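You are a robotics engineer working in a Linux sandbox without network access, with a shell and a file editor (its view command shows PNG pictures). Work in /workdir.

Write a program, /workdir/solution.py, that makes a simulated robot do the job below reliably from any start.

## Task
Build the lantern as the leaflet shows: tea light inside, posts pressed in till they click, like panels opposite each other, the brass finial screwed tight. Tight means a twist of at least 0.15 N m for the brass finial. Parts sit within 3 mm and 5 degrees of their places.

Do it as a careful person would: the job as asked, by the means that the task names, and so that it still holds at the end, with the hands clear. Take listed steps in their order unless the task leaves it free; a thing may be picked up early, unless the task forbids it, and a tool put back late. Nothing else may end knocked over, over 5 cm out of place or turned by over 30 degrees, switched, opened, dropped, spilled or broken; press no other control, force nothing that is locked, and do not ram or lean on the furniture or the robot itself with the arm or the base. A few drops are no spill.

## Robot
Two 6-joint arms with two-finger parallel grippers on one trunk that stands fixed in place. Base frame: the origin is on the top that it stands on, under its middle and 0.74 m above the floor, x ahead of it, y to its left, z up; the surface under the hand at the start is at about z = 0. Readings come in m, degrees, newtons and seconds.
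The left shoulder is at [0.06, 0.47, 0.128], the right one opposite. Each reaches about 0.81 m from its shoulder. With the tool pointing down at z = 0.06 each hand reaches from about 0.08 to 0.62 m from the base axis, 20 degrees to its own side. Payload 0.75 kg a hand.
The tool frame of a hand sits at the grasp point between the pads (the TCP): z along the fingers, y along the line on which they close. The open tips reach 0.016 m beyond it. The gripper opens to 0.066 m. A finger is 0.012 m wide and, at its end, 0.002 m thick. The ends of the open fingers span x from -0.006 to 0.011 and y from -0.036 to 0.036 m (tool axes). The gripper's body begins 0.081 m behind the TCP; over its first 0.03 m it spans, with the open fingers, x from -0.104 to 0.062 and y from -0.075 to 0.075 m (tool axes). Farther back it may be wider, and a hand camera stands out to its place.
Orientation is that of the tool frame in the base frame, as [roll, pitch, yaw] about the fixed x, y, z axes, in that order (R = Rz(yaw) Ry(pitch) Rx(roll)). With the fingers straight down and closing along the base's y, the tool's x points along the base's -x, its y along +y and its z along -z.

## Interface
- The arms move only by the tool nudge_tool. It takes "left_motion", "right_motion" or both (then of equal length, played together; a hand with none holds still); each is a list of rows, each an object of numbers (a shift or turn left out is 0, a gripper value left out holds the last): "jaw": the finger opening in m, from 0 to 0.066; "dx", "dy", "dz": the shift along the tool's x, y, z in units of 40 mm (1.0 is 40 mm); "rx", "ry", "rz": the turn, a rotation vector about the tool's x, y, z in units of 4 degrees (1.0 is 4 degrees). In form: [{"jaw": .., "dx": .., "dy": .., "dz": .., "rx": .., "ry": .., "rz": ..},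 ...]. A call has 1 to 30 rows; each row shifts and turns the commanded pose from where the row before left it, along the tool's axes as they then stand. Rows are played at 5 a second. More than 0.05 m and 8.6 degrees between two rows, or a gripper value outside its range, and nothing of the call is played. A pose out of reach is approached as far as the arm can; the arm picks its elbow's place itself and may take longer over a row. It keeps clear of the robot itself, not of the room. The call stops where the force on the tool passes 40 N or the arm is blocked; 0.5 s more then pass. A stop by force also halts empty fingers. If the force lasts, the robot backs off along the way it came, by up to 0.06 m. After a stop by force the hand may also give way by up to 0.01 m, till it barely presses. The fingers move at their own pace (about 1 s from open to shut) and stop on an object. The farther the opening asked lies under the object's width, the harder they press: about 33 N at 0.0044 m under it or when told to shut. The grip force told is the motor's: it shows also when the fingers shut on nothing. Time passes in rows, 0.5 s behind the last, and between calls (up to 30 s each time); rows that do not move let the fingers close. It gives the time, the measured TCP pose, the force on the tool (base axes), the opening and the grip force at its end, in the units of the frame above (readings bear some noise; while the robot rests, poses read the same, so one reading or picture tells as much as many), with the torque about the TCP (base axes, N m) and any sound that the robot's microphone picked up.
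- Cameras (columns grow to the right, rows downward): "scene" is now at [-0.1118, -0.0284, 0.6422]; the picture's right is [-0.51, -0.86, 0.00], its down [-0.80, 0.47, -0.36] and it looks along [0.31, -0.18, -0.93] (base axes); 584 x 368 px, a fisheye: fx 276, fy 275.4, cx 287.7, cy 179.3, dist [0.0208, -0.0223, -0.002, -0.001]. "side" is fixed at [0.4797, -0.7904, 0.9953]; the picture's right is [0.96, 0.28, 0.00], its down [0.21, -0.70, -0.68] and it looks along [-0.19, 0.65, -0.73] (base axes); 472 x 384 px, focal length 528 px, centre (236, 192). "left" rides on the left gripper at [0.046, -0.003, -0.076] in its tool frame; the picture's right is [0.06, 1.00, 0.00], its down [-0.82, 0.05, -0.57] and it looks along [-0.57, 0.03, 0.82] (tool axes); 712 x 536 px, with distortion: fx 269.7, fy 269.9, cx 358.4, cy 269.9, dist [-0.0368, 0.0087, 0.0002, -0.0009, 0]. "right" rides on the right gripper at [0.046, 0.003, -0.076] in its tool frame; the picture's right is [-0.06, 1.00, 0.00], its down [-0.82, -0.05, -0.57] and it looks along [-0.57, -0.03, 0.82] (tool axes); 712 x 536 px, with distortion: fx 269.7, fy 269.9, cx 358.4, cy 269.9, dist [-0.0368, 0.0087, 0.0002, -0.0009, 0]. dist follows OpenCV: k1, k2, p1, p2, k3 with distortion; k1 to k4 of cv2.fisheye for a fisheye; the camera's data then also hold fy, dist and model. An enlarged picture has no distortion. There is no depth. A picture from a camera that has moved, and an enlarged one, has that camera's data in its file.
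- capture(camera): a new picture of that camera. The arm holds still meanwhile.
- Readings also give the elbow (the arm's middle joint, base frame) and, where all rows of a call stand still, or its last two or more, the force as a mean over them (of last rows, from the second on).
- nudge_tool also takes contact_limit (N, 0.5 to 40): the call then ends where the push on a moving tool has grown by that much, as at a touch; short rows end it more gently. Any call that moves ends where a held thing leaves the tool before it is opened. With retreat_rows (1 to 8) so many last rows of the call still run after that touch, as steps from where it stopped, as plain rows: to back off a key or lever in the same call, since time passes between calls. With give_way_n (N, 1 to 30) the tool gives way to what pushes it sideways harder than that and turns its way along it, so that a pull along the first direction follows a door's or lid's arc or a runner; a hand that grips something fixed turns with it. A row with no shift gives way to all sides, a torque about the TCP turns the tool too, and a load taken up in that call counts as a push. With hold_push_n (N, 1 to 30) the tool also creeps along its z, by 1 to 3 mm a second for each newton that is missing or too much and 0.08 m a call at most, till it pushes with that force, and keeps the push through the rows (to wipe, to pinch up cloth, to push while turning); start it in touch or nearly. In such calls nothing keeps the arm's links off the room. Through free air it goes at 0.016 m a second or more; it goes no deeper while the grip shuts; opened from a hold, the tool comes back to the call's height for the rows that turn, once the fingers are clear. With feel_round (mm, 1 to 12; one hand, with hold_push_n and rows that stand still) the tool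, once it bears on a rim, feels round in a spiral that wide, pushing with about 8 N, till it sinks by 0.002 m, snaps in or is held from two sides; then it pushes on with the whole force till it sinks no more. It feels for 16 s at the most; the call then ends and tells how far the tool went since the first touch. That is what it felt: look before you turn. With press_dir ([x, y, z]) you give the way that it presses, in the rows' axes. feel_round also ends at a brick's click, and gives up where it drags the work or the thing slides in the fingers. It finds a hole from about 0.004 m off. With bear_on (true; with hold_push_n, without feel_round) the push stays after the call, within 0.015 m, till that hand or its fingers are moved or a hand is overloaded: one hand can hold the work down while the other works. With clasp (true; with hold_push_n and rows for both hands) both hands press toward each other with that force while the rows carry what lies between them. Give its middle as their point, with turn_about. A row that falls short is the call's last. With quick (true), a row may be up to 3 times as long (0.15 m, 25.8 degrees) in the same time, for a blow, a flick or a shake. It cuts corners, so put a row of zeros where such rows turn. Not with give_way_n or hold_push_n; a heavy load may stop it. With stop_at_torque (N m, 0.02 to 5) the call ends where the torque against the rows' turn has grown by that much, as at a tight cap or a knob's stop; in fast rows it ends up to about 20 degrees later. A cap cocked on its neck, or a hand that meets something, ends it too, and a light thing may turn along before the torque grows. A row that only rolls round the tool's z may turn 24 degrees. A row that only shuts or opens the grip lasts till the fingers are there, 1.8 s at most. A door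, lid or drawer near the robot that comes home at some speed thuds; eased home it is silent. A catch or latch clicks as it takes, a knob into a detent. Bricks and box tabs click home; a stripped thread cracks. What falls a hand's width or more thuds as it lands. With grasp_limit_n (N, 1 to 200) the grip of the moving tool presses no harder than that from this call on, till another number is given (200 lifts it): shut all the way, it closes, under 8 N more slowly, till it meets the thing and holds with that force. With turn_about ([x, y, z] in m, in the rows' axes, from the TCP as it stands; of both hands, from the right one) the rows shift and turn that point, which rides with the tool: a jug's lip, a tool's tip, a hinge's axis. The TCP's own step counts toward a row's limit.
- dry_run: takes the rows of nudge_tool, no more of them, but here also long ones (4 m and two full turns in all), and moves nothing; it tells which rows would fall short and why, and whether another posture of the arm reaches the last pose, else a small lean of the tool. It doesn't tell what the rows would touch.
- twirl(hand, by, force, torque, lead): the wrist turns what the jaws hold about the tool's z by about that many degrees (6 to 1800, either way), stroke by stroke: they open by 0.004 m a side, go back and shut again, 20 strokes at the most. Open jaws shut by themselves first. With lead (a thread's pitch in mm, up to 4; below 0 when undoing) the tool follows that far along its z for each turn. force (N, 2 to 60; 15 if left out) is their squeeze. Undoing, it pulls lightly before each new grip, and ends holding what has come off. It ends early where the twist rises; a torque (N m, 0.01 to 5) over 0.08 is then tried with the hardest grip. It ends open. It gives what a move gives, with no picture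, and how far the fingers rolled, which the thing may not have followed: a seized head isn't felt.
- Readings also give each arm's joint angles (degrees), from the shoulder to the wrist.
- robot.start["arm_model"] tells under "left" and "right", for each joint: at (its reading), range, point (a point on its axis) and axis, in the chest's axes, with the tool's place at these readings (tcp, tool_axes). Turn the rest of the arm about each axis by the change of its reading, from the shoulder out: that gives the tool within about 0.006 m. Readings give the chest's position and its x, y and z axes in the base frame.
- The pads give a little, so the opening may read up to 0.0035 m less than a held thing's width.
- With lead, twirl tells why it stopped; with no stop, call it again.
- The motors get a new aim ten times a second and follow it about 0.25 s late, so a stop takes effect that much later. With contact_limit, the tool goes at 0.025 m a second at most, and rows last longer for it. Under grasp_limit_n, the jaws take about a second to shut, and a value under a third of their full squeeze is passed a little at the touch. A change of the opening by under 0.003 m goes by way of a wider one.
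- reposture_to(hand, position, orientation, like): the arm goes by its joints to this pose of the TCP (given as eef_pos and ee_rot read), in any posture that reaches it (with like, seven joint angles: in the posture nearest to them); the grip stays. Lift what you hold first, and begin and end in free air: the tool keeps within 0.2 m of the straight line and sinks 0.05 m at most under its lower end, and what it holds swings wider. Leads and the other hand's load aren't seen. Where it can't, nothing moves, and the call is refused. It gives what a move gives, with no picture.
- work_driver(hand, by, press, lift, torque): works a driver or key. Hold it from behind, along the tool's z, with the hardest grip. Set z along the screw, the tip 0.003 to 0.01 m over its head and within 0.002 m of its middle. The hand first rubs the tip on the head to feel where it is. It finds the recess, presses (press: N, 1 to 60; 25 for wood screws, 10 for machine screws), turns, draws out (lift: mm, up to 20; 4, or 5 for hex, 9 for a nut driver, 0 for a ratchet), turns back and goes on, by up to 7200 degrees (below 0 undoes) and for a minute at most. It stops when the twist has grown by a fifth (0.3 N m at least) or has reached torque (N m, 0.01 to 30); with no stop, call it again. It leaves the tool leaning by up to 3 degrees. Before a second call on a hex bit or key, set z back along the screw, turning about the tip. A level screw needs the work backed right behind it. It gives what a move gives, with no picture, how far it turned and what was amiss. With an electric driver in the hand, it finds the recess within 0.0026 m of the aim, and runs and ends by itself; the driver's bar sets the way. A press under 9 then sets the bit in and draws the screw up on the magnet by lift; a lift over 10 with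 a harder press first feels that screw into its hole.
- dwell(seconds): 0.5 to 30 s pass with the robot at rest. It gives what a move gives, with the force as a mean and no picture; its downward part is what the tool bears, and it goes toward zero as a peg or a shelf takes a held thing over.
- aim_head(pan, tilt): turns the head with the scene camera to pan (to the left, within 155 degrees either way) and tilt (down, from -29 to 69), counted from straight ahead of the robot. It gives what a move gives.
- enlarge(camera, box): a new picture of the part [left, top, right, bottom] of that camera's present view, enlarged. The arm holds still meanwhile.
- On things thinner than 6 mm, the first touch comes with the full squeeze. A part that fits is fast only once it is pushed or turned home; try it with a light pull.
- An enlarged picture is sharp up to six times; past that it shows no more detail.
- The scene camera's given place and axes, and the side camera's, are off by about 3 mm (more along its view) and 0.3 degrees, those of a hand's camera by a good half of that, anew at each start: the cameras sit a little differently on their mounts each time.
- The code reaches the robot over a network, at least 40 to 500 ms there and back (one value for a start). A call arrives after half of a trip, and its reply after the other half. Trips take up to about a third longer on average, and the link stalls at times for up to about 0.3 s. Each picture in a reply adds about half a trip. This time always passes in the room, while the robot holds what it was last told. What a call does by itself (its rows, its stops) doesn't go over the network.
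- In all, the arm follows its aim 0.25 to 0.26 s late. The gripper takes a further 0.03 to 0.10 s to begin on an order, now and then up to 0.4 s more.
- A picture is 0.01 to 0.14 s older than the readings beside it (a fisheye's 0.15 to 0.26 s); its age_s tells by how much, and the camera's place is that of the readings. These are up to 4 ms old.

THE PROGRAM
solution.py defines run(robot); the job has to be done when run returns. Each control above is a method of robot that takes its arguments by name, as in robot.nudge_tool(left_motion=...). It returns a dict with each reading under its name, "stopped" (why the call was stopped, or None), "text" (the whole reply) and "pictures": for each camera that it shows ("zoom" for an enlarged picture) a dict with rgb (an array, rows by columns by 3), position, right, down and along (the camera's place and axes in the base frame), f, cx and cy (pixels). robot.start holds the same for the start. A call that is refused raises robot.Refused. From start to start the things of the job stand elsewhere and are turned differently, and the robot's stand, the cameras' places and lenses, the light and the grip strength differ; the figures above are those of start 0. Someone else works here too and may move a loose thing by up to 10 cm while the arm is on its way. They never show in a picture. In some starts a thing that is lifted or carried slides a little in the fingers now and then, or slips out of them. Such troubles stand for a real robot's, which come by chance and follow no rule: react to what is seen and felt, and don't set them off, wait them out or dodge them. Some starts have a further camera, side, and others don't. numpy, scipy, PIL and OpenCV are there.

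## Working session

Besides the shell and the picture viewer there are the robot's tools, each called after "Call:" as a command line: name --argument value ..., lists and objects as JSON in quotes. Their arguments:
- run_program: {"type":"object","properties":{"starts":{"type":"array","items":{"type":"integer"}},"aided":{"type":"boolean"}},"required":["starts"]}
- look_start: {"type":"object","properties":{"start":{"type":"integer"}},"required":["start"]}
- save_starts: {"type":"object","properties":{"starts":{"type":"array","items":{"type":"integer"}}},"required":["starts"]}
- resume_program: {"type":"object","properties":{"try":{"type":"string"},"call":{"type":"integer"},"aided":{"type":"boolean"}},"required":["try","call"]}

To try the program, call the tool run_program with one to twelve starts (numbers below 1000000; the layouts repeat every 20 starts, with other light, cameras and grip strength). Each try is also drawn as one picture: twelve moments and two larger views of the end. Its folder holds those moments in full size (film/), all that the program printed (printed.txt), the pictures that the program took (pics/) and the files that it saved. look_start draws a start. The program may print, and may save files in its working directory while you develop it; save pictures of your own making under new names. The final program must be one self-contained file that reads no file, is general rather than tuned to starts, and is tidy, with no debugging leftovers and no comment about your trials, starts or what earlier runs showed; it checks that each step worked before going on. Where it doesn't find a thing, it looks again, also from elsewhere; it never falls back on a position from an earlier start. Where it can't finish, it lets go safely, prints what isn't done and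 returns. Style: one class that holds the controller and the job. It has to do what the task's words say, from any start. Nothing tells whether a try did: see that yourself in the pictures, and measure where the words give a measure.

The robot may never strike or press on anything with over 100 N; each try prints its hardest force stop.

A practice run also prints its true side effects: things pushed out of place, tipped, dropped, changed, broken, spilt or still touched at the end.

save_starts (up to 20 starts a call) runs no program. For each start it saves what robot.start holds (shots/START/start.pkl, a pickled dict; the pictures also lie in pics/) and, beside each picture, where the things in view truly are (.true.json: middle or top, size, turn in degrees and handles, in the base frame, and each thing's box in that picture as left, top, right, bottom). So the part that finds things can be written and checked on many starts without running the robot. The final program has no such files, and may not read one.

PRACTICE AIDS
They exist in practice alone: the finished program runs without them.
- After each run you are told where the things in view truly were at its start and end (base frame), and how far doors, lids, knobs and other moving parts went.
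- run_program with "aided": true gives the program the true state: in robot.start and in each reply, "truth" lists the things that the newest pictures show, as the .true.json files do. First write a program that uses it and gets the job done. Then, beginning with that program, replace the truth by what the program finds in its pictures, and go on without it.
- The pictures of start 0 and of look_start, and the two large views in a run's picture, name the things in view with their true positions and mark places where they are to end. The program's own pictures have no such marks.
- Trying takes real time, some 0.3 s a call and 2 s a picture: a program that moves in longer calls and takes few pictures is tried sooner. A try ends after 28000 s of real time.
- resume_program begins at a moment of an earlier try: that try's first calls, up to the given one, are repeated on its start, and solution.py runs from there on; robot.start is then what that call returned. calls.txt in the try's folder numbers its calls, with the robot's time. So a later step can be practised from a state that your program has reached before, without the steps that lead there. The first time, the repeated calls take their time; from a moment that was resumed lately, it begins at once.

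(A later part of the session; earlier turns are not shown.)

```bash
cd /workdir; cat src/f_job.py
```

```text
    # ------------------------------------------------------------------------ taking and setting down

    def holding(self, hand):
        width = self.parts[self.arms[hand].held].shape.width
        return max(width - 0.004, 0.0006) < self.readings[hand + "_width"] < width + 0.004

    def take(self, plan):
        hand, name = plan.hand, plan.name
        part, arm, self.plan_in_hand = self.parts[name], self.arms[hand], plan
        self.note('PLAN', name, hand, mm(part.pose @ plan.grip), round(plan.strain, 1))
        self.make_room(hand)
        self.travel(hand, part.pose @ plan.grip @ pose(UP * -BACK), self.opening_for(name))
        self.confirm(name, hand)
        plan.start, tool = part.pose, part.pose @ plan.grip
        if lean_of(part.pose) < 4:
            tool = pose(carry(tool, PAD), (0, 0, yaw_of(part.pose))) @ pose(-carry(plan.grip, PAD)) @ plan.grip
        self.glide(hand, tool @ pose(UP * -0.012))
        self.approach(hand, tool, tool[:3, 2] * -0.008, slack=1.5 * MM)
        self.set_jaw(hand, 0)
        arm.held, part.hold = name, pose(carry(inverse(self.tool(hand)), tool[:3, 3]) * [1, 0, 1]) @ inverse(plan.grip)
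        self.note('gripped', gmm(tool, self.tool(hand)), self.readings[hand + "_width"])
        if not self.holding(hand):
            raise Mishap(f"the fingers missed the {name}")
        self.glide(hand, raised(self.tool(hand), part.shape.lift), 0.006)

    def confirm(self, name, hand):
        """Measures a part again from close by, and finds it anew if it is gone."""
        part, tool = self.parts[name], self.tool(hand)
        known, middle = part.pose, carry(part.pose, part.shape.corners.mean(0))
        views = [self.look(hand, middle, 420)]
        spread = doubt((1, 1, 0.3), (1, 1, 1.5)) if part.shape.lift > 0.03 else doubt((3, 3, 0.5), (1, 1, 5))
        seen = self.measure(name, part.pose, spread, views)
        if not seen.there:
            views.append(self.look("scene", middle, 110))
            seen = self.measure(name, part.pose, spread, views)
        part.pose = seen.pose
        if not seen.there:
            self.find(name)
            part.pose = min(turned(part.pose, part.shape.turns), key=lambda each: np.linalg.norm(gap(known, each)[3:]))
        shift = gap(known, part.pose)
        if np.linalg.norm(shift[:3]) > 0.005 or np.linalg.norm(shift[3:] * [1, 1, 0.4]) > 7 * DEG:
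            self.plan_in_hand = None
            raise Mishap(f"the {name} has moved")
        if not seen.there:
            self.make_room(hand)
            self.travel(hand, tool, self.opening_for(name))

    def move_base(self, frame):
        """Notes where the base is, with all that is fitted to it."""
        for part in self.parts.values():
            if part.seat is not None:
                part.pose = frame @ part.seat

    def measure_hold(self, hand, views):
        """Measures how the held part sits in the fingers, in which it may have slid or swung.

        The first picture is the hand's own, which shows a panel edge-on only.
        """
        name, tool = self.arms[hand].held, self.tool(hand)
        part = self.parts[name]

        def fit_with(guess, size, pictures):
            spread = doubt((size, 1, size), (1.5, 1.5 * size, 1.5), tool, carry(tool, PAD) - guess[:3, 3])
            return self.measure(name, guess, spread, pictures)

        fits, flat = [fit_with(tool @ part.hold, 2, views)], part.shape is PANEL
        if flat or fits[0].match < 0.3:
            fits += [fit_with(fit_with(tool @ part.hold, size, views[flat:]).pose, 1, views) for size in (4, 8)]
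        seen = max(fits, key=lambda each: each.match + 0.015 * (each is fits[0]))
        part.pose, part.hold = seen.pose, inverse(tool) @ seen.pose

    def landmark(self):
        """The part that tells where the seats are: the base, or the roof once that is on."""
        return "base" if self.parts["roof"].seat is None else "roof"

    def measure_lantern(self, views):
        """Measures where the seats are.  If the roof has jumped off its pegs, they are taken to have gone with it."""
        name, base = self.landmark(), self.parts["base"]
        part = self.parts[name]
        guesses = [(part.pose, doubt((size, size, 0.3 if name == "roof" else 0.1), (0.07, 0.07, size)))
                   for size in (1.5, 4)]
        if name == "roof":
            guesses += [(raised(base.home @ part.seat, height), doubt((size, size, 2), (1.5, 1.5, 3)))
                        for height, size in ((0, 2), (0.008, 3), (0.008, 7))]
        fits = []
        for guess, spread in guesses:
            if not any(seen.there and seen.match > 0.3 for seen in fits):
                fits.append(self.measure(name, guess, spread, views))
        seen = max(fits, key=lambda each: each.there + each.match + 0.03 * (each is fits[0]))
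        if seen.there:
            self.move_base(seen.pose @ inverse(part.seat))
            base.home = base.home if self.roof_off() else base.pose

    def roof_off(self):
        frame = self.parts["base"].pose
        return frame[2, 3] > MAT + 0.004 or lean_of(frame) > 2.5

    def side_views(self, hand):
        """A picture by the other, parked hand, with its pose trued up by the lantern; none if that doesn't show."""
        view, known = self.look(HANDS[hand == "left"], UP * 0.125, 240), self.parts[self.landmark()].pose
        spread = doubt((2, 2, 2), (0.6, 0.6, 0.6), about=(view.lens - known)[:3, 3])
        seen = self.measure(self.landmark(), known, spread, [view])
        view.lens = known @ inverse(seen.pose) @ view.lens
        return [view] * bool(seen.there)

    def inspect(self, hand):
        """Measures the held part and its seat in the same pictures."""
        part = self.parts[self.arms[hand].held]
        if not self.holding(hand):
            raise Mishap(f"the {part.kind} has slipped")
        part.pose = self.tool(hand) @ part.hold
        foot = part.pose[:3, 3]
        views = [self.look(hand, foot, 440), self.look("scene", foot * [0.5, 0.5, 1] + UP * 0.02, 110)]
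        self.measure_lantern(views)
        self.measure_hold(hand, views + self.side_views(hand))

    def seat(self):
        """Where the part whose turn it is belongs."""
        return self.parts["base"].pose @ self.steps[0][1]

    def height(self, hand, goal):
        return (self.tool(hand) @ self.parts[self.arms[hand].held].hold - goal)[2, 3]

    def lower(self, hand, goal, start, end, pace, gain=0):
        """Takes the held part straight from one height over a pose to another, and tells how far it falls short."""
        grip = inverse(self.parts[self.arms[hand].held].hold)
        heights = np.linspace(start, end, int(abs(end - start) / pace) + 2)
        self.follow(hand, [self.posture_for(hand, raised(goal, height) @ grip) for height in heights], gain=gain)
        return self.height(hand, goal) - end

    def let_go(self, hand, opening=None):
        name = self.arms[hand].held
        self.parts[name].pose = self.tool(hand) @ self.parts[name].hold
        self.bear_down(hand)
        self.set_jaw(hand, opening or self.opening_for(name))
        self.draw_back(hand)

    def draw_back(self, hand):
        self.arms[hand].held = None
        tool, skin, solids = self.tool(hand), self.hand_skin(self.readings[hand + "_width"]), self.obstacles(hand)
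        back = AWAY
        for farther in (0.035, 0.05):
            end = tool @ pose(UP * -farther)
            joints = self.posture_for(hand, end)
            if not reachable(joints) or self.clearance(hand, joints, end, skin, solids) < 0.001:
                break
            back = farther
        self.glide(hand, tool @ pose(UP * -back), 0.008)

    def set_down(self, plan):
        """Puts the held part on a free place, and finds how it has come to rest."""
        hand, goal, part = plan.hand, plan.goal, self.parts[plan.name]
        self.travel(hand, raised(goal, part.shape.lift) @ inverse(part.hold))
        self.measure_hold(hand, [self.look(hand, goal[:3, 3], 440), self.look("scene", goal[:3, 3], 110)])
        self.approach(hand, raised(goal, part.shape.lift - 0.01) @ inverse(part.hold), UP * 0.006, part.hold[:3, 3])
        self.lower(hand, goal, part.shape.lift - 0.012, -0.001, 0.003)
        self.let_go(hand)
        self.plan_in_hand = None
        views = [self.look(hand, goal[:3, 3], 480), self.look("scene", goal[:3, 3], 110)]
        seen = self.measure(plan.name, goal, doubt((2, 2, 1), (1, 1, 3)), views)
        if seen.there and lean_of(goal) < 4:
            part.pose = seen.pose
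        else:
            self.find(plan.name, views)

    def shift(self, name):
        """Sets out to move a part to where it is easier to go on, if there is such a place."""
        plan = self.plan_detour(name, self.parts[name].pose, self.fixtures() + self.part_solids([name]))
        if plan:
            plan.detour = True
            self.take(plan)
        return plan is not None

    # ------------------------------------------------------------------------ fitting

    def astray(self, hand, goal):
        return np.linalg.norm((self.tool(hand) @ self.parts[self.arms[hand].held].hold - goal)[:2, 3])

    def foot_heights(self, hand):
        """How high the corners of the held part's foot are above its seat."""
        part = self.parts[self.arms[hand].held]
        foot = part.shape.corners[part.shape.corners[:, 2] == 0]
        return carry(self.tool(hand) @ part.hold, foot)[:, 2] - self.seat()[2, 3]

    def lift_off(self, hand):
        """Raises the held part straight up, clear of all that it may have caught on."""
        rise = self.parts[self.arms[hand].held].shape.rims[0] + HOVER - self.foot_heights(hand).min()
        self.glide(hand, raised(self.tool(hand), max(0.003, rise)), 0.005, gain=0.3)

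    def pass_rim(self, hand, goal, rim, probe):
        """Lowers the held part a little past a rim on its way to a pose, and tells whether it got by.

        A part that gets by early isn't raised again, for the finial's thread would take the roof along.
        A panel that catches swings in the fingers and hardly holds the arm back, so it is looked at as well.
        """
        part = self.parts[self.arms[hand].held]
        tool = raised(goal, rim) @ inverse(part.hold)
        for _ in range(4):
            arrived = self.approach(hand, tool, UP * 0.006, part.hold[:3, 3], 0.3, 1.0 * MM, tries=1)
            early = self.height(hand, goal) < rim - probe / 2
            if arrived or early:
                break
        aimed = gmm(goal, self.tool(hand) @ part.hold)
        if self.astray(hand, goal) > 0.003 and not (early and part.kind == "finial"):
            return False
        short = self.lower(hand, goal, rim - probe / 2 if early else rim + 0.0005, rim - probe, 0.0018)
        self.note('TRY', part.kind, rim, aimed, gmm(goal, self.tool(hand) @ part.hold), self.readings[hand + "_wrist_force"], 'EARLY' * bool(early), 'IN' if short < probe / 2 else 'blocked')
        if short < probe / 2 and part.shape is PANEL:
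            self.inspect(hand)
            short = self.foot_heights(hand).max() - (rim - probe) - 0.001
            self.note('LOOKED', rim, np.round((self.foot_heights(hand)[:2] - rim) / MM, 1), gmm(goal, part.pose), 'IN' if short < probe / 2 else 'caught')
        return short < probe / 2

    def tap_in(self, hand, turn):
        """Takes the held part down past each rim, aiming a little elsewhere each time till it finds the way."""
        part = self.parts[self.arms[hand].held]
        rims, probes = part.shape.rims, part.shape.probes
        self.travel(hand, raised(self.seat() @ turn, rims[0] + HOVER) @ inverse(part.hold))
        for attempt in range(10):
            self.inspect(hand)
            stray = attempt / 2 * MM * np.multiply(part.shape.stray, (np.cos(2.4 * attempt), np.sin(2.4 * attempt)))
            aim = turn @ pose((*stray, 0))
            if all(self.pass_rim(hand, self.seat() @ aim, rim, probe) for rim, probe in zip(rims, probes)):
                if part.kind != "finial":
                    self.slide_down(hand, self.seat() @ aim, rims[-1] - probes[-1])
                return
            self.lift_off(hand)
        raise Mishap(f"the {part.kind} doesn't go in")

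    def slide_down(self, hand, goal, height):
        """Lowers the held part to a pose stage by stage, and makes up after each for what the arm has strayed."""
        heights = [*np.linspace(height, 0.008, int(height / 0.02) + 1), -0.001]
        for start, end in zip(heights, heights[1:]):
            short = self.lower(hand, goal, start, end, 0.004, 0.5 * (end > 0))
            self.note('down', round(end * 1000), gmm(goal, self.tool(hand) @ self.parts[self.arms[hand].held].hold), self.readings[hand + "_wrist_force"])
            if short > 0.008 or self.astray(hand, goal) > 0.004:
                raise Mishap(f"the {self.arms[hand].held} jams")

    def leanings(self, hand, tool_for, leans):
        """The diagonals toward which the held part can lean over its seat, each with its lean, the best first.

        Fitting it may push the base a little that way, which had best be back to where the base came from.
        """
        name, drift = self.arms[hand].held, self.parts["base"].pose[:3, 3] / MM
        skin, solids = self.hand_skin(self.readings[hand + "_width"]), self.fixtures() + self.part_solids([name])
        options = [(strain - lean + way @ drift / 4, way, lean) for way in np.c_[CORNERS, np.zeros(4)] for lean in leans
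                   for strain in [self.strain(hand, tool_for(way, lean), 0.004, 0.022, skin, solids)]]
        return [option[1:] for option in sorted(options, key=lambda option: option[0]) if option[0] < np.inf]

    def tip_on(self, hand, turn):
        """Leans the held step so far that the stud, bearing on the top of its hole, brings the hole's bottom
        right over the square stem; then takes it down and levels it."""
        step = self.parts[self.arms[hand].held]
        stud, stem = np.array(step.shape.rims) / MM

        def tool_for(way, lean, offset=0, height=stud):
            foot = np.r_[way[:2] * offset, height] * MM
            return self.seat() @ pose(foot, np.cross(UP, way) * lean) @ turn @ inverse(step.hold)

        def move(way, *stations):
            self.follow(hand, [self.posture_for(hand, tool_for(way, *station)) for station in stations], gain=0)
            foot = (inverse(self.seat()) @ self.tool(hand) @ step.hold)[:3, 3] / MM
            self.note('  move', np.round(np.hstack(stations[-1]), 1), '->', np.round(way[:2] * foot[:2], 1), round(foot[2], 1), self.readings[hand + "_wrist_force"])
            return way[:2] * foot[:2], foot[2]

        for way, lean in self.leanings(hand, tool_for, (6.5, 5))[:4]:
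            self.travel(hand, tool_for(way, lean, 0, stud + 10))
            self.inspect(hand)
            for stray in np.array([(-0.3, -0.3), (0.7, -0.9), (-0.9, 0.7), (-1.2, -1.2)]):
                self.approach(hand, tool_for(way, lean, stray, stud + 0.5), UP * 0.006, step.hold[:3, 3], 0.3, 1.0 * MM)
< truncated lines 272-357 >
...]]
        strain, hand, grip = min(options, key=lambda option: option[0])
        self.note('PRESS', corner, hand, mm(roof.pose @ grip), round(strain, 1), self.clicks)
        if strain == np.inf:
            return
        self.make_room(hand)
        self.empty_jaw(hand, 0)
        self.travel(hand, raised(roof.pose @ grip, 0.014))
        self.measure_lantern([self.look(hand, roof.pose[:3, 3], 560)])
        if self.roof_off():
            return
        arm, tool = self.arms[hand], raised(roof.pose @ grip, 0.0036)
        self.approach(hand, tool, UP * 0.006, slack=2 * MM)
        lever = np.linalg.norm((tool[:3, 3] - carry(self.stand, arm.shoulder))[:2])
        sinks = np.array([2, 4.5, 7, 9.5, 12, 12, 2, -6, -12]) * MM
        self.follow(hand, [arm.planned + np.eye(6)[1] * sink / lever for sink in sinks], gain=0)
        self.note(' tapped', 0.007, self.clicks)

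    def click_posts(self):
        """Presses on the roof's corners till every post that the later steps loosened has clicked home again.

        A press clicks home only its own post and may jolt any out, so the sounds tell which is likeliest to be loose.
        """
        loose = np.ones(len(CORNERS))
        for _ in range(48):
            self.mend_roof()
            if self.clicks == len(CORNERS):
                return
            loose *= (len(CORNERS) - self.clicks) / loose.sum()
            chosen, self.sounds = loose.argmax(), Counter()
            self.press_corner(CORNERS[chosen])
            loose[chosen] *= 0.01 if self.sounds["snap"] else 0.26
            loose += self.sounds["pop"] * np.interp(np.dot(CORNERS, CORNERS[chosen]), (-2, 0, 2), (0.11, 0.27, 0.35))

    def empty_jaw(self, hand, opening):
        """Sets the fingers' opening, well clear of the lantern."""
        if abs(self.readings[hand + "_width"] - opening) > 0.003:
            self.park(hand)
            self.set_jaw(hand, opening)

    def regrip(self, hand, axis, height):
        """Lets go of the finial, winds the wrist back, and takes it again with the wrist's axis on the stud's.

        The fingertips have to stay well above the steps, or they would drag them round.  If the roof has come off its
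        pegs, the hand draws back empty.
        """
        arm = self.arms[hand]

        def level():
            return abs(self.tool(hand)[2, 3] - self.seat()[2, 3] - height) < height - 0.022

        for _ in range(5):
            self.bear_down(hand)
            self.set_jaw(hand, FINIAL_GAP)
            arm.held = None
            tool = moved(self.tool(hand), np.r_[0, 0, 0, np.cross(self.tool(hand)[:3, 2], axis)])
            tool[2, 3] = self.seat()[2, 3] + 0.032
            self.glide(hand, tool, 0.004)
            if self.stroke_left(hand) < 2 * STROKE - 10:
                self.roll(hand, -STROKE - arm.planned[5] / DEG, 23)
            tool = self.tool_at(hand, arm.planned)
            self.measure_lantern([self.look(hand, self.seat()[:3, 3], 560)])
            if self.roof_off():
                self.draw_back(hand)
                return
            tool[:3, 3] = carry(self.seat(), UP * height)
            self.approach(hand, tool, UP * 0.005, np.zeros(3), slack=1.0 * MM)
            self.bear_down(hand)
            self.note('ready', gmm(tool, self.tool(hand)))
            if level():
                self.set_jaw(hand, 0)
                arm.held = "finial"
                self.note('grip', gmm(tool, self.tool(hand)), self.readings[hand + "_width"])
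                if level() and self.holding(hand) and self.readings[hand + "_width"] < 0.025:
                    return
        raise Mishap("the finial is not where it was")

    def screw_on(self, plan, angle, **options):
        """Turns the finial on, and gives the twist that the wrist reads then; None if something stopped it."""
        arm = self.arms[plan.hand]
        start = arm.planned[5]
        stopped = self.roll(plan.hand, angle, 8, **options)
        plan.turned += max((arm.planned[5] - start) / DEG, 2)
        self.note('turn', int(plan.turned), gmm(self.seat(), self.tool(plan.hand))[:3], self.readings[plan.hand + "_width"], self.readings[plan.hand + "_wrist_force"], self.readings[plan.hand + "_wrist_torque"], self.tr() if angle != 10 else '')
        return None if stopped else self.readings[plan.hand + "_wrist_torque"][2]

    def run_down(self, plan):
        """Turns fast while the finial can't have met its seat yet, and tells whether that took the whole stroke."""
        while plan.turned < FREE_RUN and self.stroke_left(plan.hand) > 3:
            self.bear_down(plan.hand, (4,))
            twist = self.screw_on(plan, min(self.stroke_left(plan.hand), 100), stop_at_torque=0.2)
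            if twist is None:
                return False
            self.idle_twists.append(twist)
        return self.stroke_left(plan.hand) <= 3

    def tighten(self, plan):
        """Turns on by small steps till the twist is well over what is asked, but not far once the fingers may slip."""
        hand, idle, twists, loaded = plan.hand, np.median(self.idle_twists or [TIGHT]), [0], 0
        while self.twist < 1.5 * TIGHT and loaded < 5 and self.stroke_left(hand) > 0 and self.holding(hand):
            if len(twists) % 8 == 1 and not loaded:
                self.bear_down(hand, (4,))
            twist = self.screw_on(plan, 10 if twists[-1] < 0.03 and self.twist < 0.1 else 4)
            twists.append(0 if twist is None else twist - idle)
            self.twist = max(self.twist, np.mean(twists[-2:]))
            loaded += loaded > 0 or np.mean(twists[-2:]) > 0.1
        self.setbacks["slips"] += loaded == 5
        self.note('TIGHTEN', round(idle, 3), np.round(twists, 2), round(self.twist, 3), self.tr())

    def stroke_left(self, hand):
        return STROKE - self.arms[hand].planned[5] / DEG

    def screw(self, plan):
        """Screws the finial down stroke by stroke and tightens it."""
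        hand, arm, tool = plan.hand, self.arms[plan.hand], plan.goal @ plan.grip
        plan.turned, self.twist = plan.turned or 0, 0
        while self.twist < 1.4 * TIGHT and self.setbacks["slips"] < 3 and plan.turned < 2 * FREE_RUN:
            if not arm.held:
                self.mend_roof()
                self.make_room(hand)
                self.travel(hand, raised(tool, 0.015), FINIAL_GAP)
            self.regrip(hand, tool[:3, 2], np.interp(plan.turned, (0, FREE_RUN), (0.027, 0.0248)))
            if arm.held and not self.run_down(plan):
                self.tighten(plan)
        plan.screwed = True
        self.note('SCREWED', self.clicks)

    # ------------------------------------------------------------------------ the job

    def fetch(self):
        """Takes a part for the next step; if none can be had as things lie, moves it or a neighbour instead."""
        self.keep_track()
        names = [name for name, part in self.parts.items() if part.kind == self.steps[0][0] and part.seat is None]
        plan = None
        for name in names:
            plan = self.plan_fitting(name, self.parts[name].pose, plan.strain if plan else np.inf) or plan
        if plan:
            plan.turn = inverse(self.seat()) @ plan.goal
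            if plan.strain < 4.5 or plan.name not in LOOSE or not self.shift(plan.name):
                self.take(plan)
            return
        others = [name for name in self.loose_parts() if name not in names]
        others.sort(key=lambda name: min(np.linalg.norm(self.parts[name].pose[:2, 3] - frame[:2, 3])
                                         for frame in (self.parts[names[0]].pose, self.seat())))
        self.setbacks["shifts"] += 1
        if self.setbacks["shifts"] > 8 or not any(self.shift(name) for name in names + others[:2]):
            raise Unfinished(f"the {self.steps[0][0]} can't be gripped")

    def spot_over_seat(self, name, hand):
        """The pose of a part in the next seat or caught above it; None if it isn't seen there from elsewhere either."""
        part = self.parts[name]
        part.pose, middle = self.seat(), carry(self.seat(), part.shape.corners.mean(0))
        views = [self.look(hand, middle, 520), self.look("scene", middle, 110)]
        for again in (False, True):
            views += self.peer(middle) if again else []
            self.measure_lantern(views)
            fits = [self.measure(name, raised(self.seat(), height), doubt((1.5, 1.5, 2), (1.5, 1.5, 3)), views)
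                    for height in (0, 0.005, part.shape.rims[-1])]
            seen = max(fits, key=lambda each: each.there + each.match + 0.08 * (each is fits[0]))
            self.note('SEATED', name, gmm(self.seat(), seen.pose), seen.there)
            if seen.there and (again or in_place(seen.pose, self.seat())):
                return seen.pose
        return None

    def settle(self, plan):
        """Looks what became of a part that has left the fingers; if it sits in its seat, that step is done."""
        name, (kind, seat) = plan.name, self.steps[0]
        part, base = self.parts[name], self.parts["base"]
        last, frame = part.pose, None if plan.detour else self.spot_over_seat(name, plan.hand)
        part.pose = last if frame is None else frame
        done = frame is not None and in_place(frame, self.seat()) and (kind != "finial" or plan.screwed)
        if done or frame is None or plan.turned is None:
            self.plan_in_hand = None
        if frame is None:
            self.find(name)
        elif done:
            self.steps.pop(0)
            part.seat, part.pose = seat, base.pose @ seat
            if kind == "post":
                base.shape = joined(base.shape, self.parts.pop(name).shape, seat)
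            self.check(str(len(self.steps)))
        return done

    def fit_next(self, later):
        """Goes on with the next step, unless only so many later ones are left."""
        if len(self.steps) == later:
            return
        if self.plan_in_hand is None:
            self.mend_roof()
            self.fetch()
        plan, kind = self.plan_in_hand, self.steps[0][0]
        if plan.detour:
            self.set_down(plan)
            return
        if plan.turned is None:
            way = self.slip_in if kind in ("tea light", "post") else self.tip_on if "step" in kind else self.tap_in
            way(plan.hand, plan.turn)
        if kind == "finial":
            self.screw(plan)
        if self.arms[plan.hand].held:
            self.let_go(plan.hand, FINIAL_GAP if plan.screwed else None)
        if not self.settle(plan):
            raise Mishap(f"the {kind} doesn't sit in its place")

    def recover(self):
        """After a mishap: lifts the part that is still held, or looks for the one that has left the fingers."""
        plan = self.plan_in_hand
        if plan is None:
            return
        hand = plan.hand
        self.setbacks[plan.option] += 1
        if self.arms[hand].held is None and plan.turned is None:
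            self.plan_in_hand = None
        elif self.arms[hand].held and self.holding(hand) and plan.turned is None:
            if self.astray(hand, self.seat()) < 0.03:
                self.lift_off(hand)
            else:
                self.glide(hand, raised(self.tool(hand), 0.005))
            if self.setbacks[plan.option] >= 2:
                plan.goal, plan.detour = plan.start, True
        else:
            if self.arms[hand].held:
                self.let_go(hand)
            self.settle(plan)

    def clear_the_way(self, name):
        """Moves a part that would be hard to get at beside the built lantern, while that is still easy."""
        frame = self.parts[name].pose
        if self.plan_in_hand is None and np.hypot(*frame[:2, 3]) < 0.2 and name != self.steps[0][0]:
            if not self.plan_fitting(name, frame, 2.8):
                self.shift(name)
        if self.plan_in_hand:
            self.set_down(self.plan_in_hand)

    def mend_roof(self):
        """If the roof has come off its pegs, fits it again with all that is on it."""
        if not self.roof_off():
            return
        roof, steps, plan = self.parts["roof"], self.steps, self.plan_in_hand
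        done = len(STEPS) - len(steps) + (plan is not None)
        seats = {name: seat for name, seat in STEPS[:done] if seat[2, 3] > roof.seat[2, 3]}
        riders = {name: self.parts.pop(name) for name in seats}
        for name, seat in seats.items():
            roof.shape = joined(roof.shape, SHAPES[name], inverse(roof.seat) @ seat)
        self.steps, self.plan_in_hand, roof.seat = [("roof", roof.seat)] + steps, None, None
        self.move_base(self.parts["base"].home)
        self.count_mishap("the roof keeps coming off its pegs")
        while roof.seat is None:
            self.persist(self.fit_next, len(steps))
        self.plan_in_hand, roof.shape = plan, SHAPES["roof"]
        self.parts.update(riders)
        self.move_base(self.parts["base"].pose)

    def count_mishap(self, what):
        self.note('MISHAP', what)
        self.setbacks["mishaps"] += 1
        if self.setbacks["mishaps"] > 16:
            raise Unfinished(what)

    def persist(self, action, *arguments):
        """Does something, and again after each mishap."""
        troubled = False
        while True:
            try:
                if troubled:
                    self.recover()
                return action(*arguments)
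            except Mishap as mishap:
                self.count_mishap(str(mishap))
                troubled = True

    def build(self):
        """Does the whole job, and says how it went."""
        try:
            self.persist(self.survey)
            for name in LOOSE:
                self.persist(self.clear_the_way, name)
            while self.steps:
                self.persist(self.fit_next, 0)
            self.persist(self.click_posts)
        except (Unfinished, self.robot.Refused) as trouble:
            print(f"Stopped: {trouble}.")
        finally:
            self.finish()
        undone = [f"fitting the {kind}" for kind, _ in self.steps]
        if self.clicks < len(CORNERS):
            undone.append("clicking every post home")
        if self.twist < TIGHT:
            undone.append("tightening the finial")
        if undone:
            print(f"Not done: {', '.join(undone)}.")
        else:
            print(f"The lantern is built, its posts have clicked, and its finial took {self.twist:.2f} N m.")

    def finish(self):
        """Puts back what is still held and takes both hands clear."""
        plan = self.plan_in_hand
        for hand in HANDS:
            try:
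                if self.arms[hand].held and self.holding(hand) and plan.turned is None:
                    plan.goal = plan.start
                    self.set_down(plan)
                elif self.arms[hand].held:
                    self.let_go(hand)
                self.park(hand)
            except (Unfinished, Mishap, self.robot.Refused) as trouble:
                print(f"The {hand} hand is not parked: {trouble}.")
```

```bash
cd /workdir; sed -n 268,360p src/f_job.py
```

```text
            self.travel(hand, tool_for(way, lean, 0, stud + 10))
            self.inspect(hand)
            for stray in np.array([(-0.3, -0.3), (0.7, -0.9), (-0.9, 0.7), (-1.2, -1.2)]):
                self.approach(hand, tool_for(way, lean, stray, stud + 0.5), UP * 0.006, step.hold[:3, 3], 0.3, 1.0 * MM)
                offset, height = move(way, *[(lean, stray, stud - depth) for depth in (0, 1.5, 3, 4.5)])
                if height < stud - 2.5:
                    break
            else:
                move(way, (lean, 0, stud + 4), (lean, 0, stud + 10))
                continue
            for push in (1.6, 2.6, 0.8, 3.4):
                move(way, *[(lean, push * share, stem + rise)
                            for share, rise in ((0.3, 5), (0.7, 3.5), (1, 2.5), (1, 2))])
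                offset, height = move(way, *[(lean, push, stem - depth) for depth in (0, 1.5, 3, 4.5, 5)])
                if height < stem - 2.3:
                    offset = np.clip(offset - 0.4, -1.5, 1.5)
                    move(way, *[(lean * share, offset, stem - 6 + 2 * share) for share in (0.7, 0.4, 0.15, 0)])
                    move(way, *[(0, offset, height) for height in np.linspace(stem - 7, -1, int(stem / 3))])
                    return
            move(way, *[(lean, 0, height) for height in np.linspace(stem + 2, stud + 10, 7)])
        raise Mishap(f"the {step.kind} doesn't go on")

    def slip_in(self, hand, turn):
        """Leans the held part so that one corner of its foot dips into the socket, draws that corner into the
        socket's own and stands the part up.  A post is then pressed till it clicks."""
        part = self.parts[self.arms[hand].held]
        (rim,), (foot, socket, span) = part.shape.rims, part.shape.foot

        def tool_for(way, lean, inset=3, height=-3):
            corner = np.r_[way[:2] * (socket - inset), height] * MM + UP * rim
            leaning = pose(corner, np.cross(UP, way) * lean) @ pose(way * -foot * MM)
            return self.seat() @ leaning @ turn @ inverse(part.hold)

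        def move(way, *stations):
            self.follow(hand, [self.posture_for(hand, tool_for(way, *station)) for station in stations], gain=0)
            leaning = inverse(self.seat()) @ self.tool(hand) @ part.hold @ inverse(turn)
            corner = (carry(leaning, way * foot * MM) - UP * rim) / MM
            self.note('  move', np.round(np.hstack(stations[-1]), 1), '->', np.round(socket - way[:2] * corner[:2], 1), round(corner[2], 1), self.readings[hand + "_wrist_force"])
            return socket - way[:2] * corner[:2], corner[2]

        def dive(way, lean, sink):
            """Where the corner is once it has gone down the socket's corner; None if it hasn't."""
            dip, aim = span * np.tan(lean * DEG), np.full(2, -1.5)
            self.approach(hand, tool_for(way, lean, 3, 1), UP * 0.006, part.hold[:3, 3], 0.2, 1.5 * MM)
            _, height = move(way, *[(lean, 3, height) for height in np.linspace(0, -dip - 2, 4)])
            rest = min(-dip, height + 1)
            for _ in range(4 if height < -0.3 * dip else 0):
                move(way, *[(lean, 3 + (aim - 3) * share, rest - sink) for share in (0.3, 0.7, 1, 1)])
                inset, height = move(way, *[(lean, aim, rest - depth) for depth in (2, 3.5, 5, 6)])
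                if height < rest - 2:
                    return np.clip(inset, -1, 1.5)
                if height > -0.6 * dip or (inset.mean() < -2.4 and height > -dip):
                    break
                aim = aim - np.clip(inset + 1.2, 0.5, 2.5)
            return None

        def stand_up(way, lean, inset):
            stations = [(lean * share, inset - 0.6 * share, -8 + 3 * share) for share in (0.8, 0.6, 0.4, 0.2, 0.05, 0)]
            return move(way, *stations)[1] < -4.7

        for way, lean in self.leanings(hand, tool_for, part.shape.leans)[:3]:
            self.travel(hand, tool_for(way, lean, 3, 9))
            for sink in (1.0, 1.8):
                self.inspect(hand)
                clicks, inset = self.clicks, dive(way, lean, sink)
                if inset is not None and stand_up(way, lean, inset):
                    move(way, (0, inset, -9.5), (0, inset, -10.5))
                    if part.kind == "post":
                        self.press_post(hand, clicks)
                    return
                move(way, (lean, 2, 0), (lean, 3, 4), (lean, 3, 9))
        raise Mishap(f"the {part.kind} doesn't go into its socket")

    def press_post(self, hand, clicks):
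        for force in (4, 7, 10, 14, 18, 24):
            if self.clicks > clicks or self.height(hand, self.seat()) < -0.005:
                break
            self.bear_down(hand, (force - 1.5, force), 1, self.parts[self.arms[hand].held].hold[:3, 3])
            self.note('pressed', force, round(self.height(hand, self.seat()) / MM, 1), self.readings[hand + "_wrist_force"])

    def press_corner(self, corner):
        """Presses briefly on the roof over a post with the shut fingers.

        The shoulder alone makes the stroke, so that the fingers don't push sideways.
        """
        roof, skin, solids = self.parts["roof"], self.hand_skin(0), self.fixtures() + self.part_solids()
        options = [(strain + tilt / 10 + 0.5 * self.parked(hand), hand, grip)
                   for hand in HANDS for tilt in (0, 10, 25) for yaw in range(0, 360, 90)
                   for grip in [grasp(yaw, tilt, np.r_[np.multiply(corner, 45), 18.1 + 0.1 * tilt] * MM)]
                   for strain in [self.strain(hand, roof.pose @ grip, 0.01, 0.02, skin, solids)]]
        strain, hand, grip = min(options, key=lambda option: option[0])
        self.note('PRESS', corner, hand, mm(roof.pose @ grip), round(strain, 1), self.clicks)
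        if strain == np.inf:
```

```bash
cd /workdir; cat src/c_arm.py; cat dev/main_force.py; cat dev/final.py
```

```text
# ---------------------------------------------------------------------------- the controller

JOINT_AXES = np.eye(3)[[2, 1, 1, 2, 1, 2]]
JOINT_RANGE = np.array([[-170, -88, 9, -110, 10, -168], [170, 78, 160, 110, 122, 168]]) * DEG
FRICTION = np.array([0.34, 0.39, 0.33, 0.12, 0.12, 0.26]) * DEG
STIFFNESS = np.array([70, 200, 220, 25, 75, 12])
LEVERS = np.array([0.55, 0.55, 0.4, 0.25, 0.25, 0.2])
ELBOW = (-0.06, 0, 0.295)
WIDEST = 0.066
FINIAL_GAP = 0.05
BACK = 0.045
AWAY = 0.02
HOVER = 0.01
STROKE = 150
FREE_RUN = 2050
TIGHT = 0.15


def grasp(yaw, tilt, at=(0, 0, 0)):
    """The tool's pose with its pads at a point and its fingers leaning from straight down toward a bearing."""
    result = pose(turn=(0, 0, yaw)) @ pose(turn=(0, 180 - tilt, 0))
    result[:3, 3] = at - result[:3, :3] @ PAD
    return result


def reachable(joints):
    return ((joints > JOINT_RANGE[0]) & (joints < JOINT_RANGE[1])).all()


def in_place(frame, seat):
    miss = gap(seat, frame)
    return np.linalg.norm(miss[:3]) < 0.004 and np.linalg.norm(miss[3:5]) < 5 * DEG


def new_part(kind, home=None):
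    """A part of the kit: its place in a holder if it has one, its pose if known, its pose in the tool's frame while
    it is held, and in the base's once it is fitted."""
    return SimpleNamespace(kind=kind, shape=SHAPES[kind], home=home, pose=home, hold=None, seat=None)


class Unfinished(Exception):
    """The job can't go on."""


class Mishap(Exception):
    """A step went wrong, and is worth another try."""


class Lantern:
    def __init__(self, robot):
        self.robot = robot
        self.readings = dict(robot.start)
        self.plain = dict(robot.start["pictures"])
        self.stand = np.eye(4)
        self.scene = None
        self.mat_colours = {}
        self.parts = {}
        self.steps = list(STEPS)
        self.sounds = Counter()
        self.clicks = 0
        self.idle_twists = []
        self.twist = 0
        self.plan_in_hand = None
        self.setbacks = Counter()
        self.arms = {hand: self.describe_arm(hand) for hand in HANDS}

    def ask(self, control, **arguments):
        reply = getattr(self.robot, control)(**arguments)
        self.readings.update(reply)
        heard = Counter({sound: str(reply.get("heard", "")).count(sound) for sound in ("snap", "pop")})
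        self.sounds += heard
        self.clicks = int(np.clip(self.clicks + heard["snap"] - heard["pop"], 0, len(CORNERS)))
        return reply

    # ------------------------------------------------------------------------ the arms' model

    def describe_arm(self, hand):
        model = self.robot.start["arm_model"][hand]
        points = np.array([model["point"][joint] for joint in (1, 3, 5)] + [model["tcp"]])
        upper, fore, tool = np.linalg.norm(np.diff(points, axis=0), axis=1)
        errors = np.tile([0.8 * MM] * 3 + [0.1 * DEG] * 3, (8, 1))
        errors[0], errors[7] = [5 * MM] * 3 + [0.6 * DEG] * 3, [1.7 * MM] * 3 + [0.2 * DEG] * 3
        errors[6] *= 0.1
        errors[1:7, 3:] += JOINT_AXES * DEG
        read = self.read_pose(hand)
        return SimpleNamespace(shoulder=points[0] + self.readings["chest position"], lengths=(upper, fore, tool),
                               mount=inverse(read) @ lens_pose(self.plain[hand]), aim=read, planned=None,
                               sag=np.zeros(6), way=np.zeros(6),
                               error_sizes=errors.ravel(), errors=np.zeros((8, 6)), sightings=[], held=None)

    def read_pose(self, hand):
        turn = Rotation.from_euler("xyz", self.readings[hand + "_ee_rot"], degrees=True).as_rotvec(degrees=True)
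        return pose(self.readings[hand + "_eef_pos"], turn)

    def links(self, hand, joints):
        """The frames of the arm's foot, its six joints and the tool, as the motors reckon them."""
        upper, fore, tool = self.arms[hand].lengths
        frames = [pose(self.arms[hand].shoulder)]
        for angle, axis, length in zip(joints, JOINT_AXES, (0, 0, upper, fore, 0, 0)):
            frames.append(frames[-1] @ pose(UP * length, axis * angle / DEG))
        return frames + [frames[-1] @ pose(UP * tool)]

    def joints(self, hand, read):
        upper, fore, tool = self.arms[hand].lengths
        x, y, z = read[:3, 3] - tool * read[:3, 2] - self.arms[hand].shoulder
        waist = np.arctan2(y, x)
        elbow = np.arccos(np.clip((x * x + y * y + z * z - upper ** 2 - fore ** 2) / (2 * upper * fore), -1, 1))
        shoulder = np.arctan2(np.hypot(x, y), z) - np.arctan2(fore * np.sin(elbow), upper + fore * np.cos(elbow))
        wrist = (pose(turn=(0, -(shoulder + elbow) / DEG, 0)) @ pose(turn=(0, 0, -waist / DEG)) @ read)[:3, :3]
        return np.array([waist, shoulder, elbow, np.arctan2(wrist[1, 2], wrist[0, 2]),
                         np.arccos(np.clip(wrist[2, 2], -1, 1)), np.arctan2(wrist[2, 1], -wrist[2, 0])])

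    def warp(self, hand, frames):
        """What turns a read pose into the true one in the board's frame, at this posture."""
        result = self.stand
        for frame, error in zip(frames, self.arms[hand].errors):
            result = result @ frame @ moved(np.eye(4), error) @ inverse(frame)
        return result

    def tool_at(self, hand, joints):
        frames = self.links(hand, joints)
        return self.warp(hand, frames[:7]) @ frames[7]

    def posture(self, hand):
        return self.joints(hand, self.read_pose(hand))

    def tool(self, hand):
        return self.tool_at(hand, self.posture(hand))

    def posture_for(self, hand, tool, rounds=3):
        """The joint readings at which the tool truly has this pose."""
        joints = self.joints(hand, inverse(self.stand) @ tool)
        for _ in range(rounds):
            joints = self.joints(hand, inverse(self.warp(hand, self.links(hand, joints)[:7])) @ tool)
        return joints

    def lens_frames(self, hand, read_lens):
        return self.links(hand, self.joints(hand, read_lens @ inverse(self.arms[hand].mount)))[:7] + [read_lens]

    def calibrate(self, hand, read_lens, true_lens, covariance):
        """Adds a sighting of the grid and finds the small errors of the links that explain all sightings best."""
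        arm = self.arms[hand]
        noise = np.linalg.inv(np.linalg.cholesky(covariance + np.diag([0.35 * MM] * 3 + [0.07 * DEG] * 3) ** 2))
        frames = self.lens_frames(hand, read_lens)
        slopes = np.hstack([doubt([1 / MM] * 3, [1 / DEG] * 3, self.stand @ frame,
                                  self.stand[:3, :3] @ (frame - read_lens)[:3, 3]) for frame in frames])
        arm.sightings.append((frames, true_lens, noise, noise @ slopes * arm.error_sizes))
        slopes = np.vstack([sighting[3] for sighting in arm.sightings])
        for _ in range(2):
            misses = np.concatenate([noise @ gap(self.warp(hand, frames) @ frames[7], seen)
                                     for frames, seen, noise, _ in arm.sightings])
            pull = slopes.T @ misses - arm.errors.ravel() / arm.error_sizes
            step = np.linalg.solve(slopes.T @ slopes + np.eye(48), pull)
            arm.errors = arm.errors + (step * arm.error_sizes).reshape(8, 6)

    # ------------------------------------------------------------------------ moving

    def nudge(self, hand, rows, **options):
        """Plays rows and tells what cut them short, if anything did; the next rows then begin where the arm is."""
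        arm, reply = self.arms[hand], self.ask("nudge_tool", **{hand + "_motion": rows}, **options)
        if reply["stopped"]:
            arm.aim, arm.planned = self.read_pose(hand), self.posture(hand)
        elif "out of reach" in reply["text"]:
            arm.planned = self.posture(hand)
            arm.aim = self.links(hand, arm.planned + arm.sag + FRICTION * arm.way)[7]
            return "out of reach"
        return reply["stopped"]

    def rows(self, hand, aims):
        rows, arm = [], self.arms[hand]
        for aim in aims:
            step = gap(arm.aim, aim)
            count = int(max(np.linalg.norm(step[:3]) / 0.045, np.linalg.norm(step[3:]) / (8 * DEG))) + 1
            for _ in range(count):
                local = (step.reshape(2, 3) / count) @ arm.aim[:3, :3] / [[0.04], [4 * DEG]]
                rows.append(dict(zip(("dx", "dy", "dz", "rx", "ry", "rz"), local.ravel().tolist())))
                arm.aim = moved(arm.aim, step / count)
        return rows

    def play(self, hand, aims, jaw=None):
        rows = self.rows(hand, aims)
        if jaw is not None:
            rows[0]["jaw"] = float(jaw)
        for first in range(0, len(rows), 30):
            stopped = self.nudge(hand, rows[first:first + 30])
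            if stopped:
                raise Mishap(f"the {hand} arm was stopped: {stopped}")

    def follow(self, hand, path, jaw=None, gain=0.7, push=0):
        """Moves through postures, aiming beyond each by what friction, weight and a push hold the joints back.

        The gain tells how much of the miss at the end is put down to weight; it is nought where things may touch.
        """
        arm, aims = self.arms[hand], []
        starts = [self.posture(hand) if arm.planned is None else arm.planned, *path]
        for before, joints, extra in zip(starts, path, np.broadcast_to(push, (len(path), 6))):
            arm.way = np.clip(arm.way + (joints - before) / (0.06 * DEG), -1, 1)
            aims.append(self.links(hand, np.clip(joints + arm.sag + FRICTION * arm.way + extra, *JOINT_RANGE))[7])
        arm.planned = path[-1]
        self.play(hand, aims, jaw)
        arm.sag = np.clip(arm.sag + gain * np.clip(path[-1] - self.posture(hand), -DEG, DEG), -2.5 * DEG, 2.5 * DEG)

    def line(self, hand, start, goal, pace):
        """Postures along a straight line of the tool, so far apart, ending gently."""
        step = gap(start, goal)
        count = int(max(np.linalg.norm(step[:3]), 0.2 * np.linalg.norm(step[3:])) / pace) + 1
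        shares = [*np.arange(1, count) / count, *([1 - 0.3 / count] if count > 1 else []), 1]
        return [self.posture_for(hand, moved(start, step * share)) for share in shares]

    def glide(self, hand, goal, pace=0.012, **options):
        self.follow(hand, self.line(hand, self.tool(hand), goal, pace), **options)

    def approach(self, hand, goal, back, point=PAD, short=0.0, slack=1.2 * MM, tries=4):
        """Comes to a pose, or a share short of it, from some way back and with every joint sliding.

        That can be repeated closely, so it is done again until a point of the tool arrives where it should.
        """
        end = self.posture_for(hand, goal)
        run = end - self.posture_for(hand, pose(back) @ goal)
        run = np.copysign(np.maximum(abs(run), 0.25 * DEG), run)
        path = [end - run * (short + share * (1 - short)) for share in (1, 1, 0.65, 0.35, 0.15, 0)]
        for _ in range(tries):
            self.follow(hand, path, gain=0.55)
            miss = carry(self.tool(hand), point) - carry(self.tool_at(hand, path[-1]), point)
            self.note('near', np.round(miss * 1000, 1), gmm(self.tool_at(hand, path[-1]), self.tool(hand))[3:])
            if np.linalg.norm(miss * [1, 1, 0.7]) < slack:
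                return True
        return False

    def bear_down(self, hand, forces=(0,), drive=0, point=PAD):
        """Aims where the arm is, but for these forces in turn, straight down at a point of the tool.

        Only the shoulder is helped over its friction (drive: 1 down, -1 up), so that nothing pushes sideways.
        """
        arm, joints = self.arms[hand], self.posture(hand)
        frames = self.links(hand, joints)
        levers = [np.cross(frame[:3, :3] @ axis, carry(frames[7], point) - frame[:3, 3])[2]
                  for frame, axis in zip(frames[1:], JOINT_AXES)]
        arm.planned, arm.way = joints, np.eye(6)[1] * drive
        self.follow(hand, [joints] * len(forces), gain=0, push=-np.outer(forces, levers) / STIFFNESS)

    def roll(self, hand, angle, pace, **options):
        """Turns the last joint alone, by so much a row, and tells whether something stopped it."""
        arm, count = self.arms[hand], int(np.ceil(abs(angle) / pace))
        arm.aim, arm.planned = arm.aim @ pose(turn=(0, 0, angle)), arm.planned + np.eye(6)[5] * angle * DEG
        return bool(self.nudge(hand, [{"rz": angle / count / 4}] * count, **options))

    def set_jaw(self, hand, opening):
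        self.nudge(hand, [{"jaw": float(opening)}])

    # ------------------------------------------------------------------------ keeping clear

    def fixtures(self):
        pedestals = [solid for arm in self.arms.values()
                     for solid in placed(PEDESTAL, self.stand @ pose(arm.shoulder * [1, 1, 0]))]
        return placed([TABLE, BOARD, HOLDER, RACK] + SURROUNDINGS, np.eye(4)) + placed(MAST, self.stand) + pedestals

    def part_solids(self, without=()):
        return [solid for name, part in self.parts.items() if name not in without and part.pose is not None
                for solid in placed(part.shape.solids, part.pose)]

    def arm_solids(self, hand, lens=True):
        opening, joints = self.readings[hand + "_width"], self.posture(hand)
        frames = self.links(hand, joints)
        gripper = finger(opening, 1) + finger(opening, -1) + PALM + [LENS] * lens
        return (placed(gripper, self.tool_at(hand, joints))
                + placed(LIMB, self.stand @ frames[2]) + placed(LIMB, self.stand @ frames[3]))

    def obstacles(self, hand, without=()):
        other = HANDS[hand == "left"]
        return self.fixtures() + self.part_solids((*without, self.arms[hand].held)) + self.arm_solids(other)

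    def hand_skin(self, opening, load=None):
        """Points on the gripper, and on what it holds, with the room that each needs."""
        blade = FINGER_SKIN + [0, opening / 2, 0]
        points = np.r_[blade, blade * [1, -1, 1], PALM_SKIN]
        room = np.interp(points[:, 2], (-0.08, 0.0), (0.005, 0.002))
        if load is not None:
            points, room = np.r_[points, load], np.r_[room, np.zeros(len(load))]
        return points, room

    def clearance(self, hand, joints, tool, skin, solids):
        """How far the elbow, the forearm and the gripper stay from the solids."""
        frames = self.links(hand, joints)
        arm = carry(self.stand, np.r_[carry(frames[2], [ELBOW]), np.linspace(frames[3][:3, 3], frames[5][:3, 3], 9)])
        points, room = np.r_[arm, carry(tool, skin[0])], np.r_[np.full(10, 0.045), skin[1]]
        near = [solid for solid, far in zip(solids, distances(points[::16], solids).min(0)) if far < 0.11]
        return min((distances(points, near).min(1) - room).min(), 0.05) if near else 0.05

    def load_skin(self, hand):
        part = self.parts.get(self.arms[hand].held)
        return carry(part.hold, part.shape.skin) if part else None

    def route(self, hand, goal, jaw, care):
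        """Postures that lead to a pose by the joints, rising on the way as far as they must to keep clear.

        The room that is wanted grows with the distance from both ends, and with the care (0 to 1).
        """
        start, end = self.posture(hand), self.posture_for(hand, goal)
        skin = self.hand_skin(max(jaw, self.readings[hand + "_width"]), self.load_skin(hand))
        solids = self.obstacles(hand)

        def room(joints):
            tool = self.tool_at(hand, joints)
            return self.clearance(hand, joints, tool, skin, solids), tool[:3, 3]

        def between(first, second, pace):
            count = int(np.linalg.norm((second - first) * LEVERS) / pace) + 1
            return list(np.linspace(first, second, count + 1)[1:])

        def free(first, second):
            path = between(first, second, 0.02)
            for joints in path[1::3] + path[0::3] + path[2::3]:
                clear, at = room(joints)
                if clear < min(0.005 + 0.015 * care, *[0.8 * near - 2 * MM + 0.1 * care * np.linalg.norm(at - there)
                                                       for near, there in ends]):
                    return False
            return True

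        def lifts(joints):
            read = self.links(hand, joints)[7]
            inward = unit((self.arms[hand].shoulder - read[:3, 3]) * [1, 1, 0])
            lifted = [self.joints(hand, pose((UP + back * inward) * height) @ read)
                      for height in (0.02, 0.045, 0.075, 0.11, 0.16, 0.22) for back in (0, 0.6)]
            lifted += [joints + np.array([0, -1, 0, 0, 1, 0]) * angle * DEG for angle in (6, 12, 20, 30)]
            lifted += [self.joints(hand, read @ pose((side, 0, -0.15 * abs(side)))) for side in (0.06, -0.06)]
            return [joints] + [each for each in lifted if reachable(each) and free(joints, each)]

        ends = [room(start), room(end)]
        vias = (start, end)
        if not free(*vias):
            ups, downs = lifts(start), lifts(end)
            pairs = sorted([(up, down) for up in ups for down in downs],
                           key=lambda pair: np.linalg.norm((np.array(pair) - [start, end]) * LEVERS, axis=1).sum())
            vias = next((pair for pair in pairs if free(*pair)), None)
            if vias is None:
                return None
        path = [start] + between(start, vias[0], 0.02) + between(*vias, 0.04) + between(vias[1], end, 0.02)
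        while len(path) > 1 and np.allclose(path[-1], end):
            path.pop()
        return path[1:] + [end + 0.3 * (path[-1] - end), end]

    def travel(self, hand, goal, jaw=None, direct=False):
        for care in (1, 0.4, 0.1):
            path = self.route(hand, goal, jaw or 0, care)
            if path:
                return self.follow(hand, path, jaw)
        if direct:
            raise Mishap(f"the {hand} arm finds no clear way")
        self.travel(hand, raised(self.parking(hand), 0.06), direct=True)
        return self.travel(hand, goal, jaw, True)

    def parking(self, hand):
        """A pose out of the way, from which the hand's camera watches the lantern."""
        side = 1 if hand == "left" else -1
        return self.stand @ grasp(-90 * side, 30, self.arms[hand].shoulder + [0.22, -0.045 * side, 0.14])

    def parked(self, hand):
        return np.linalg.norm(gap(self.tool(hand), self.parking(hand))[:3]) < 0.03

    def park(self, hand):
        if not self.parked(hand):
            self.travel(hand, self.parking(hand))

    def make_room(self, hand=None):
        for other in HANDS:
            if other != hand:
                self.park(other)
def main(x):
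    run_down=x.run_down; rng=np.random.default_rng(int(abs(x.readings['left_wrist_force'][0])*1000+abs(x.readings['right_wrist_force'][1])*10)); at=rng.choice([0,500,1100,1700]); state={}
    def spy(plan):
        r=run_down(plan); hand=plan.hand
        if plan.turned>at and not state and r:
            state[1]=1; t=x.tool(hand); a=rng.random()*6.28; side=np.array([np.cos(a),np.sin(a),0])*0.008
            x.glide(hand,raised(t,0.013),0.004,gain=0); x.glide(hand,pose(side+UP*0.013)@t,0.004,gain=0); x.glide(hand,pose(side+UP*0.008)@t,0.003,gain=0)
            x.note('FORCED',plan.turned,x.tr())
        return r
    x.run_down=spy
    x.build(); x.note('END',x.clicks,len(x.steps),dict(x.setbacks),round(x.twist,2))
import glob,re,sys,ast
text=''.join(open(f).read() for f in sorted(glob.glob('/workdir/src/*.py')))
lines=[l for l in text.split('\n') if not re.match(r'\s*(self\.(note|check)\(|aimed = gmm)',l)]
text='\n'.join(lines).rstrip('\n')+'\n\n\ndef run(robot):\n    Lantern(robot).build()\n'
ast.parse(text)
assert not re.search(r'\b(gmm|self\.tr|self\.note)\b|[^ (]?\bmm\(',text)
open(sys.argv[1],'w').write(text)
print(len(text.split('\n')),'lines; longest',max(map(len,text.split('\n'))))
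```

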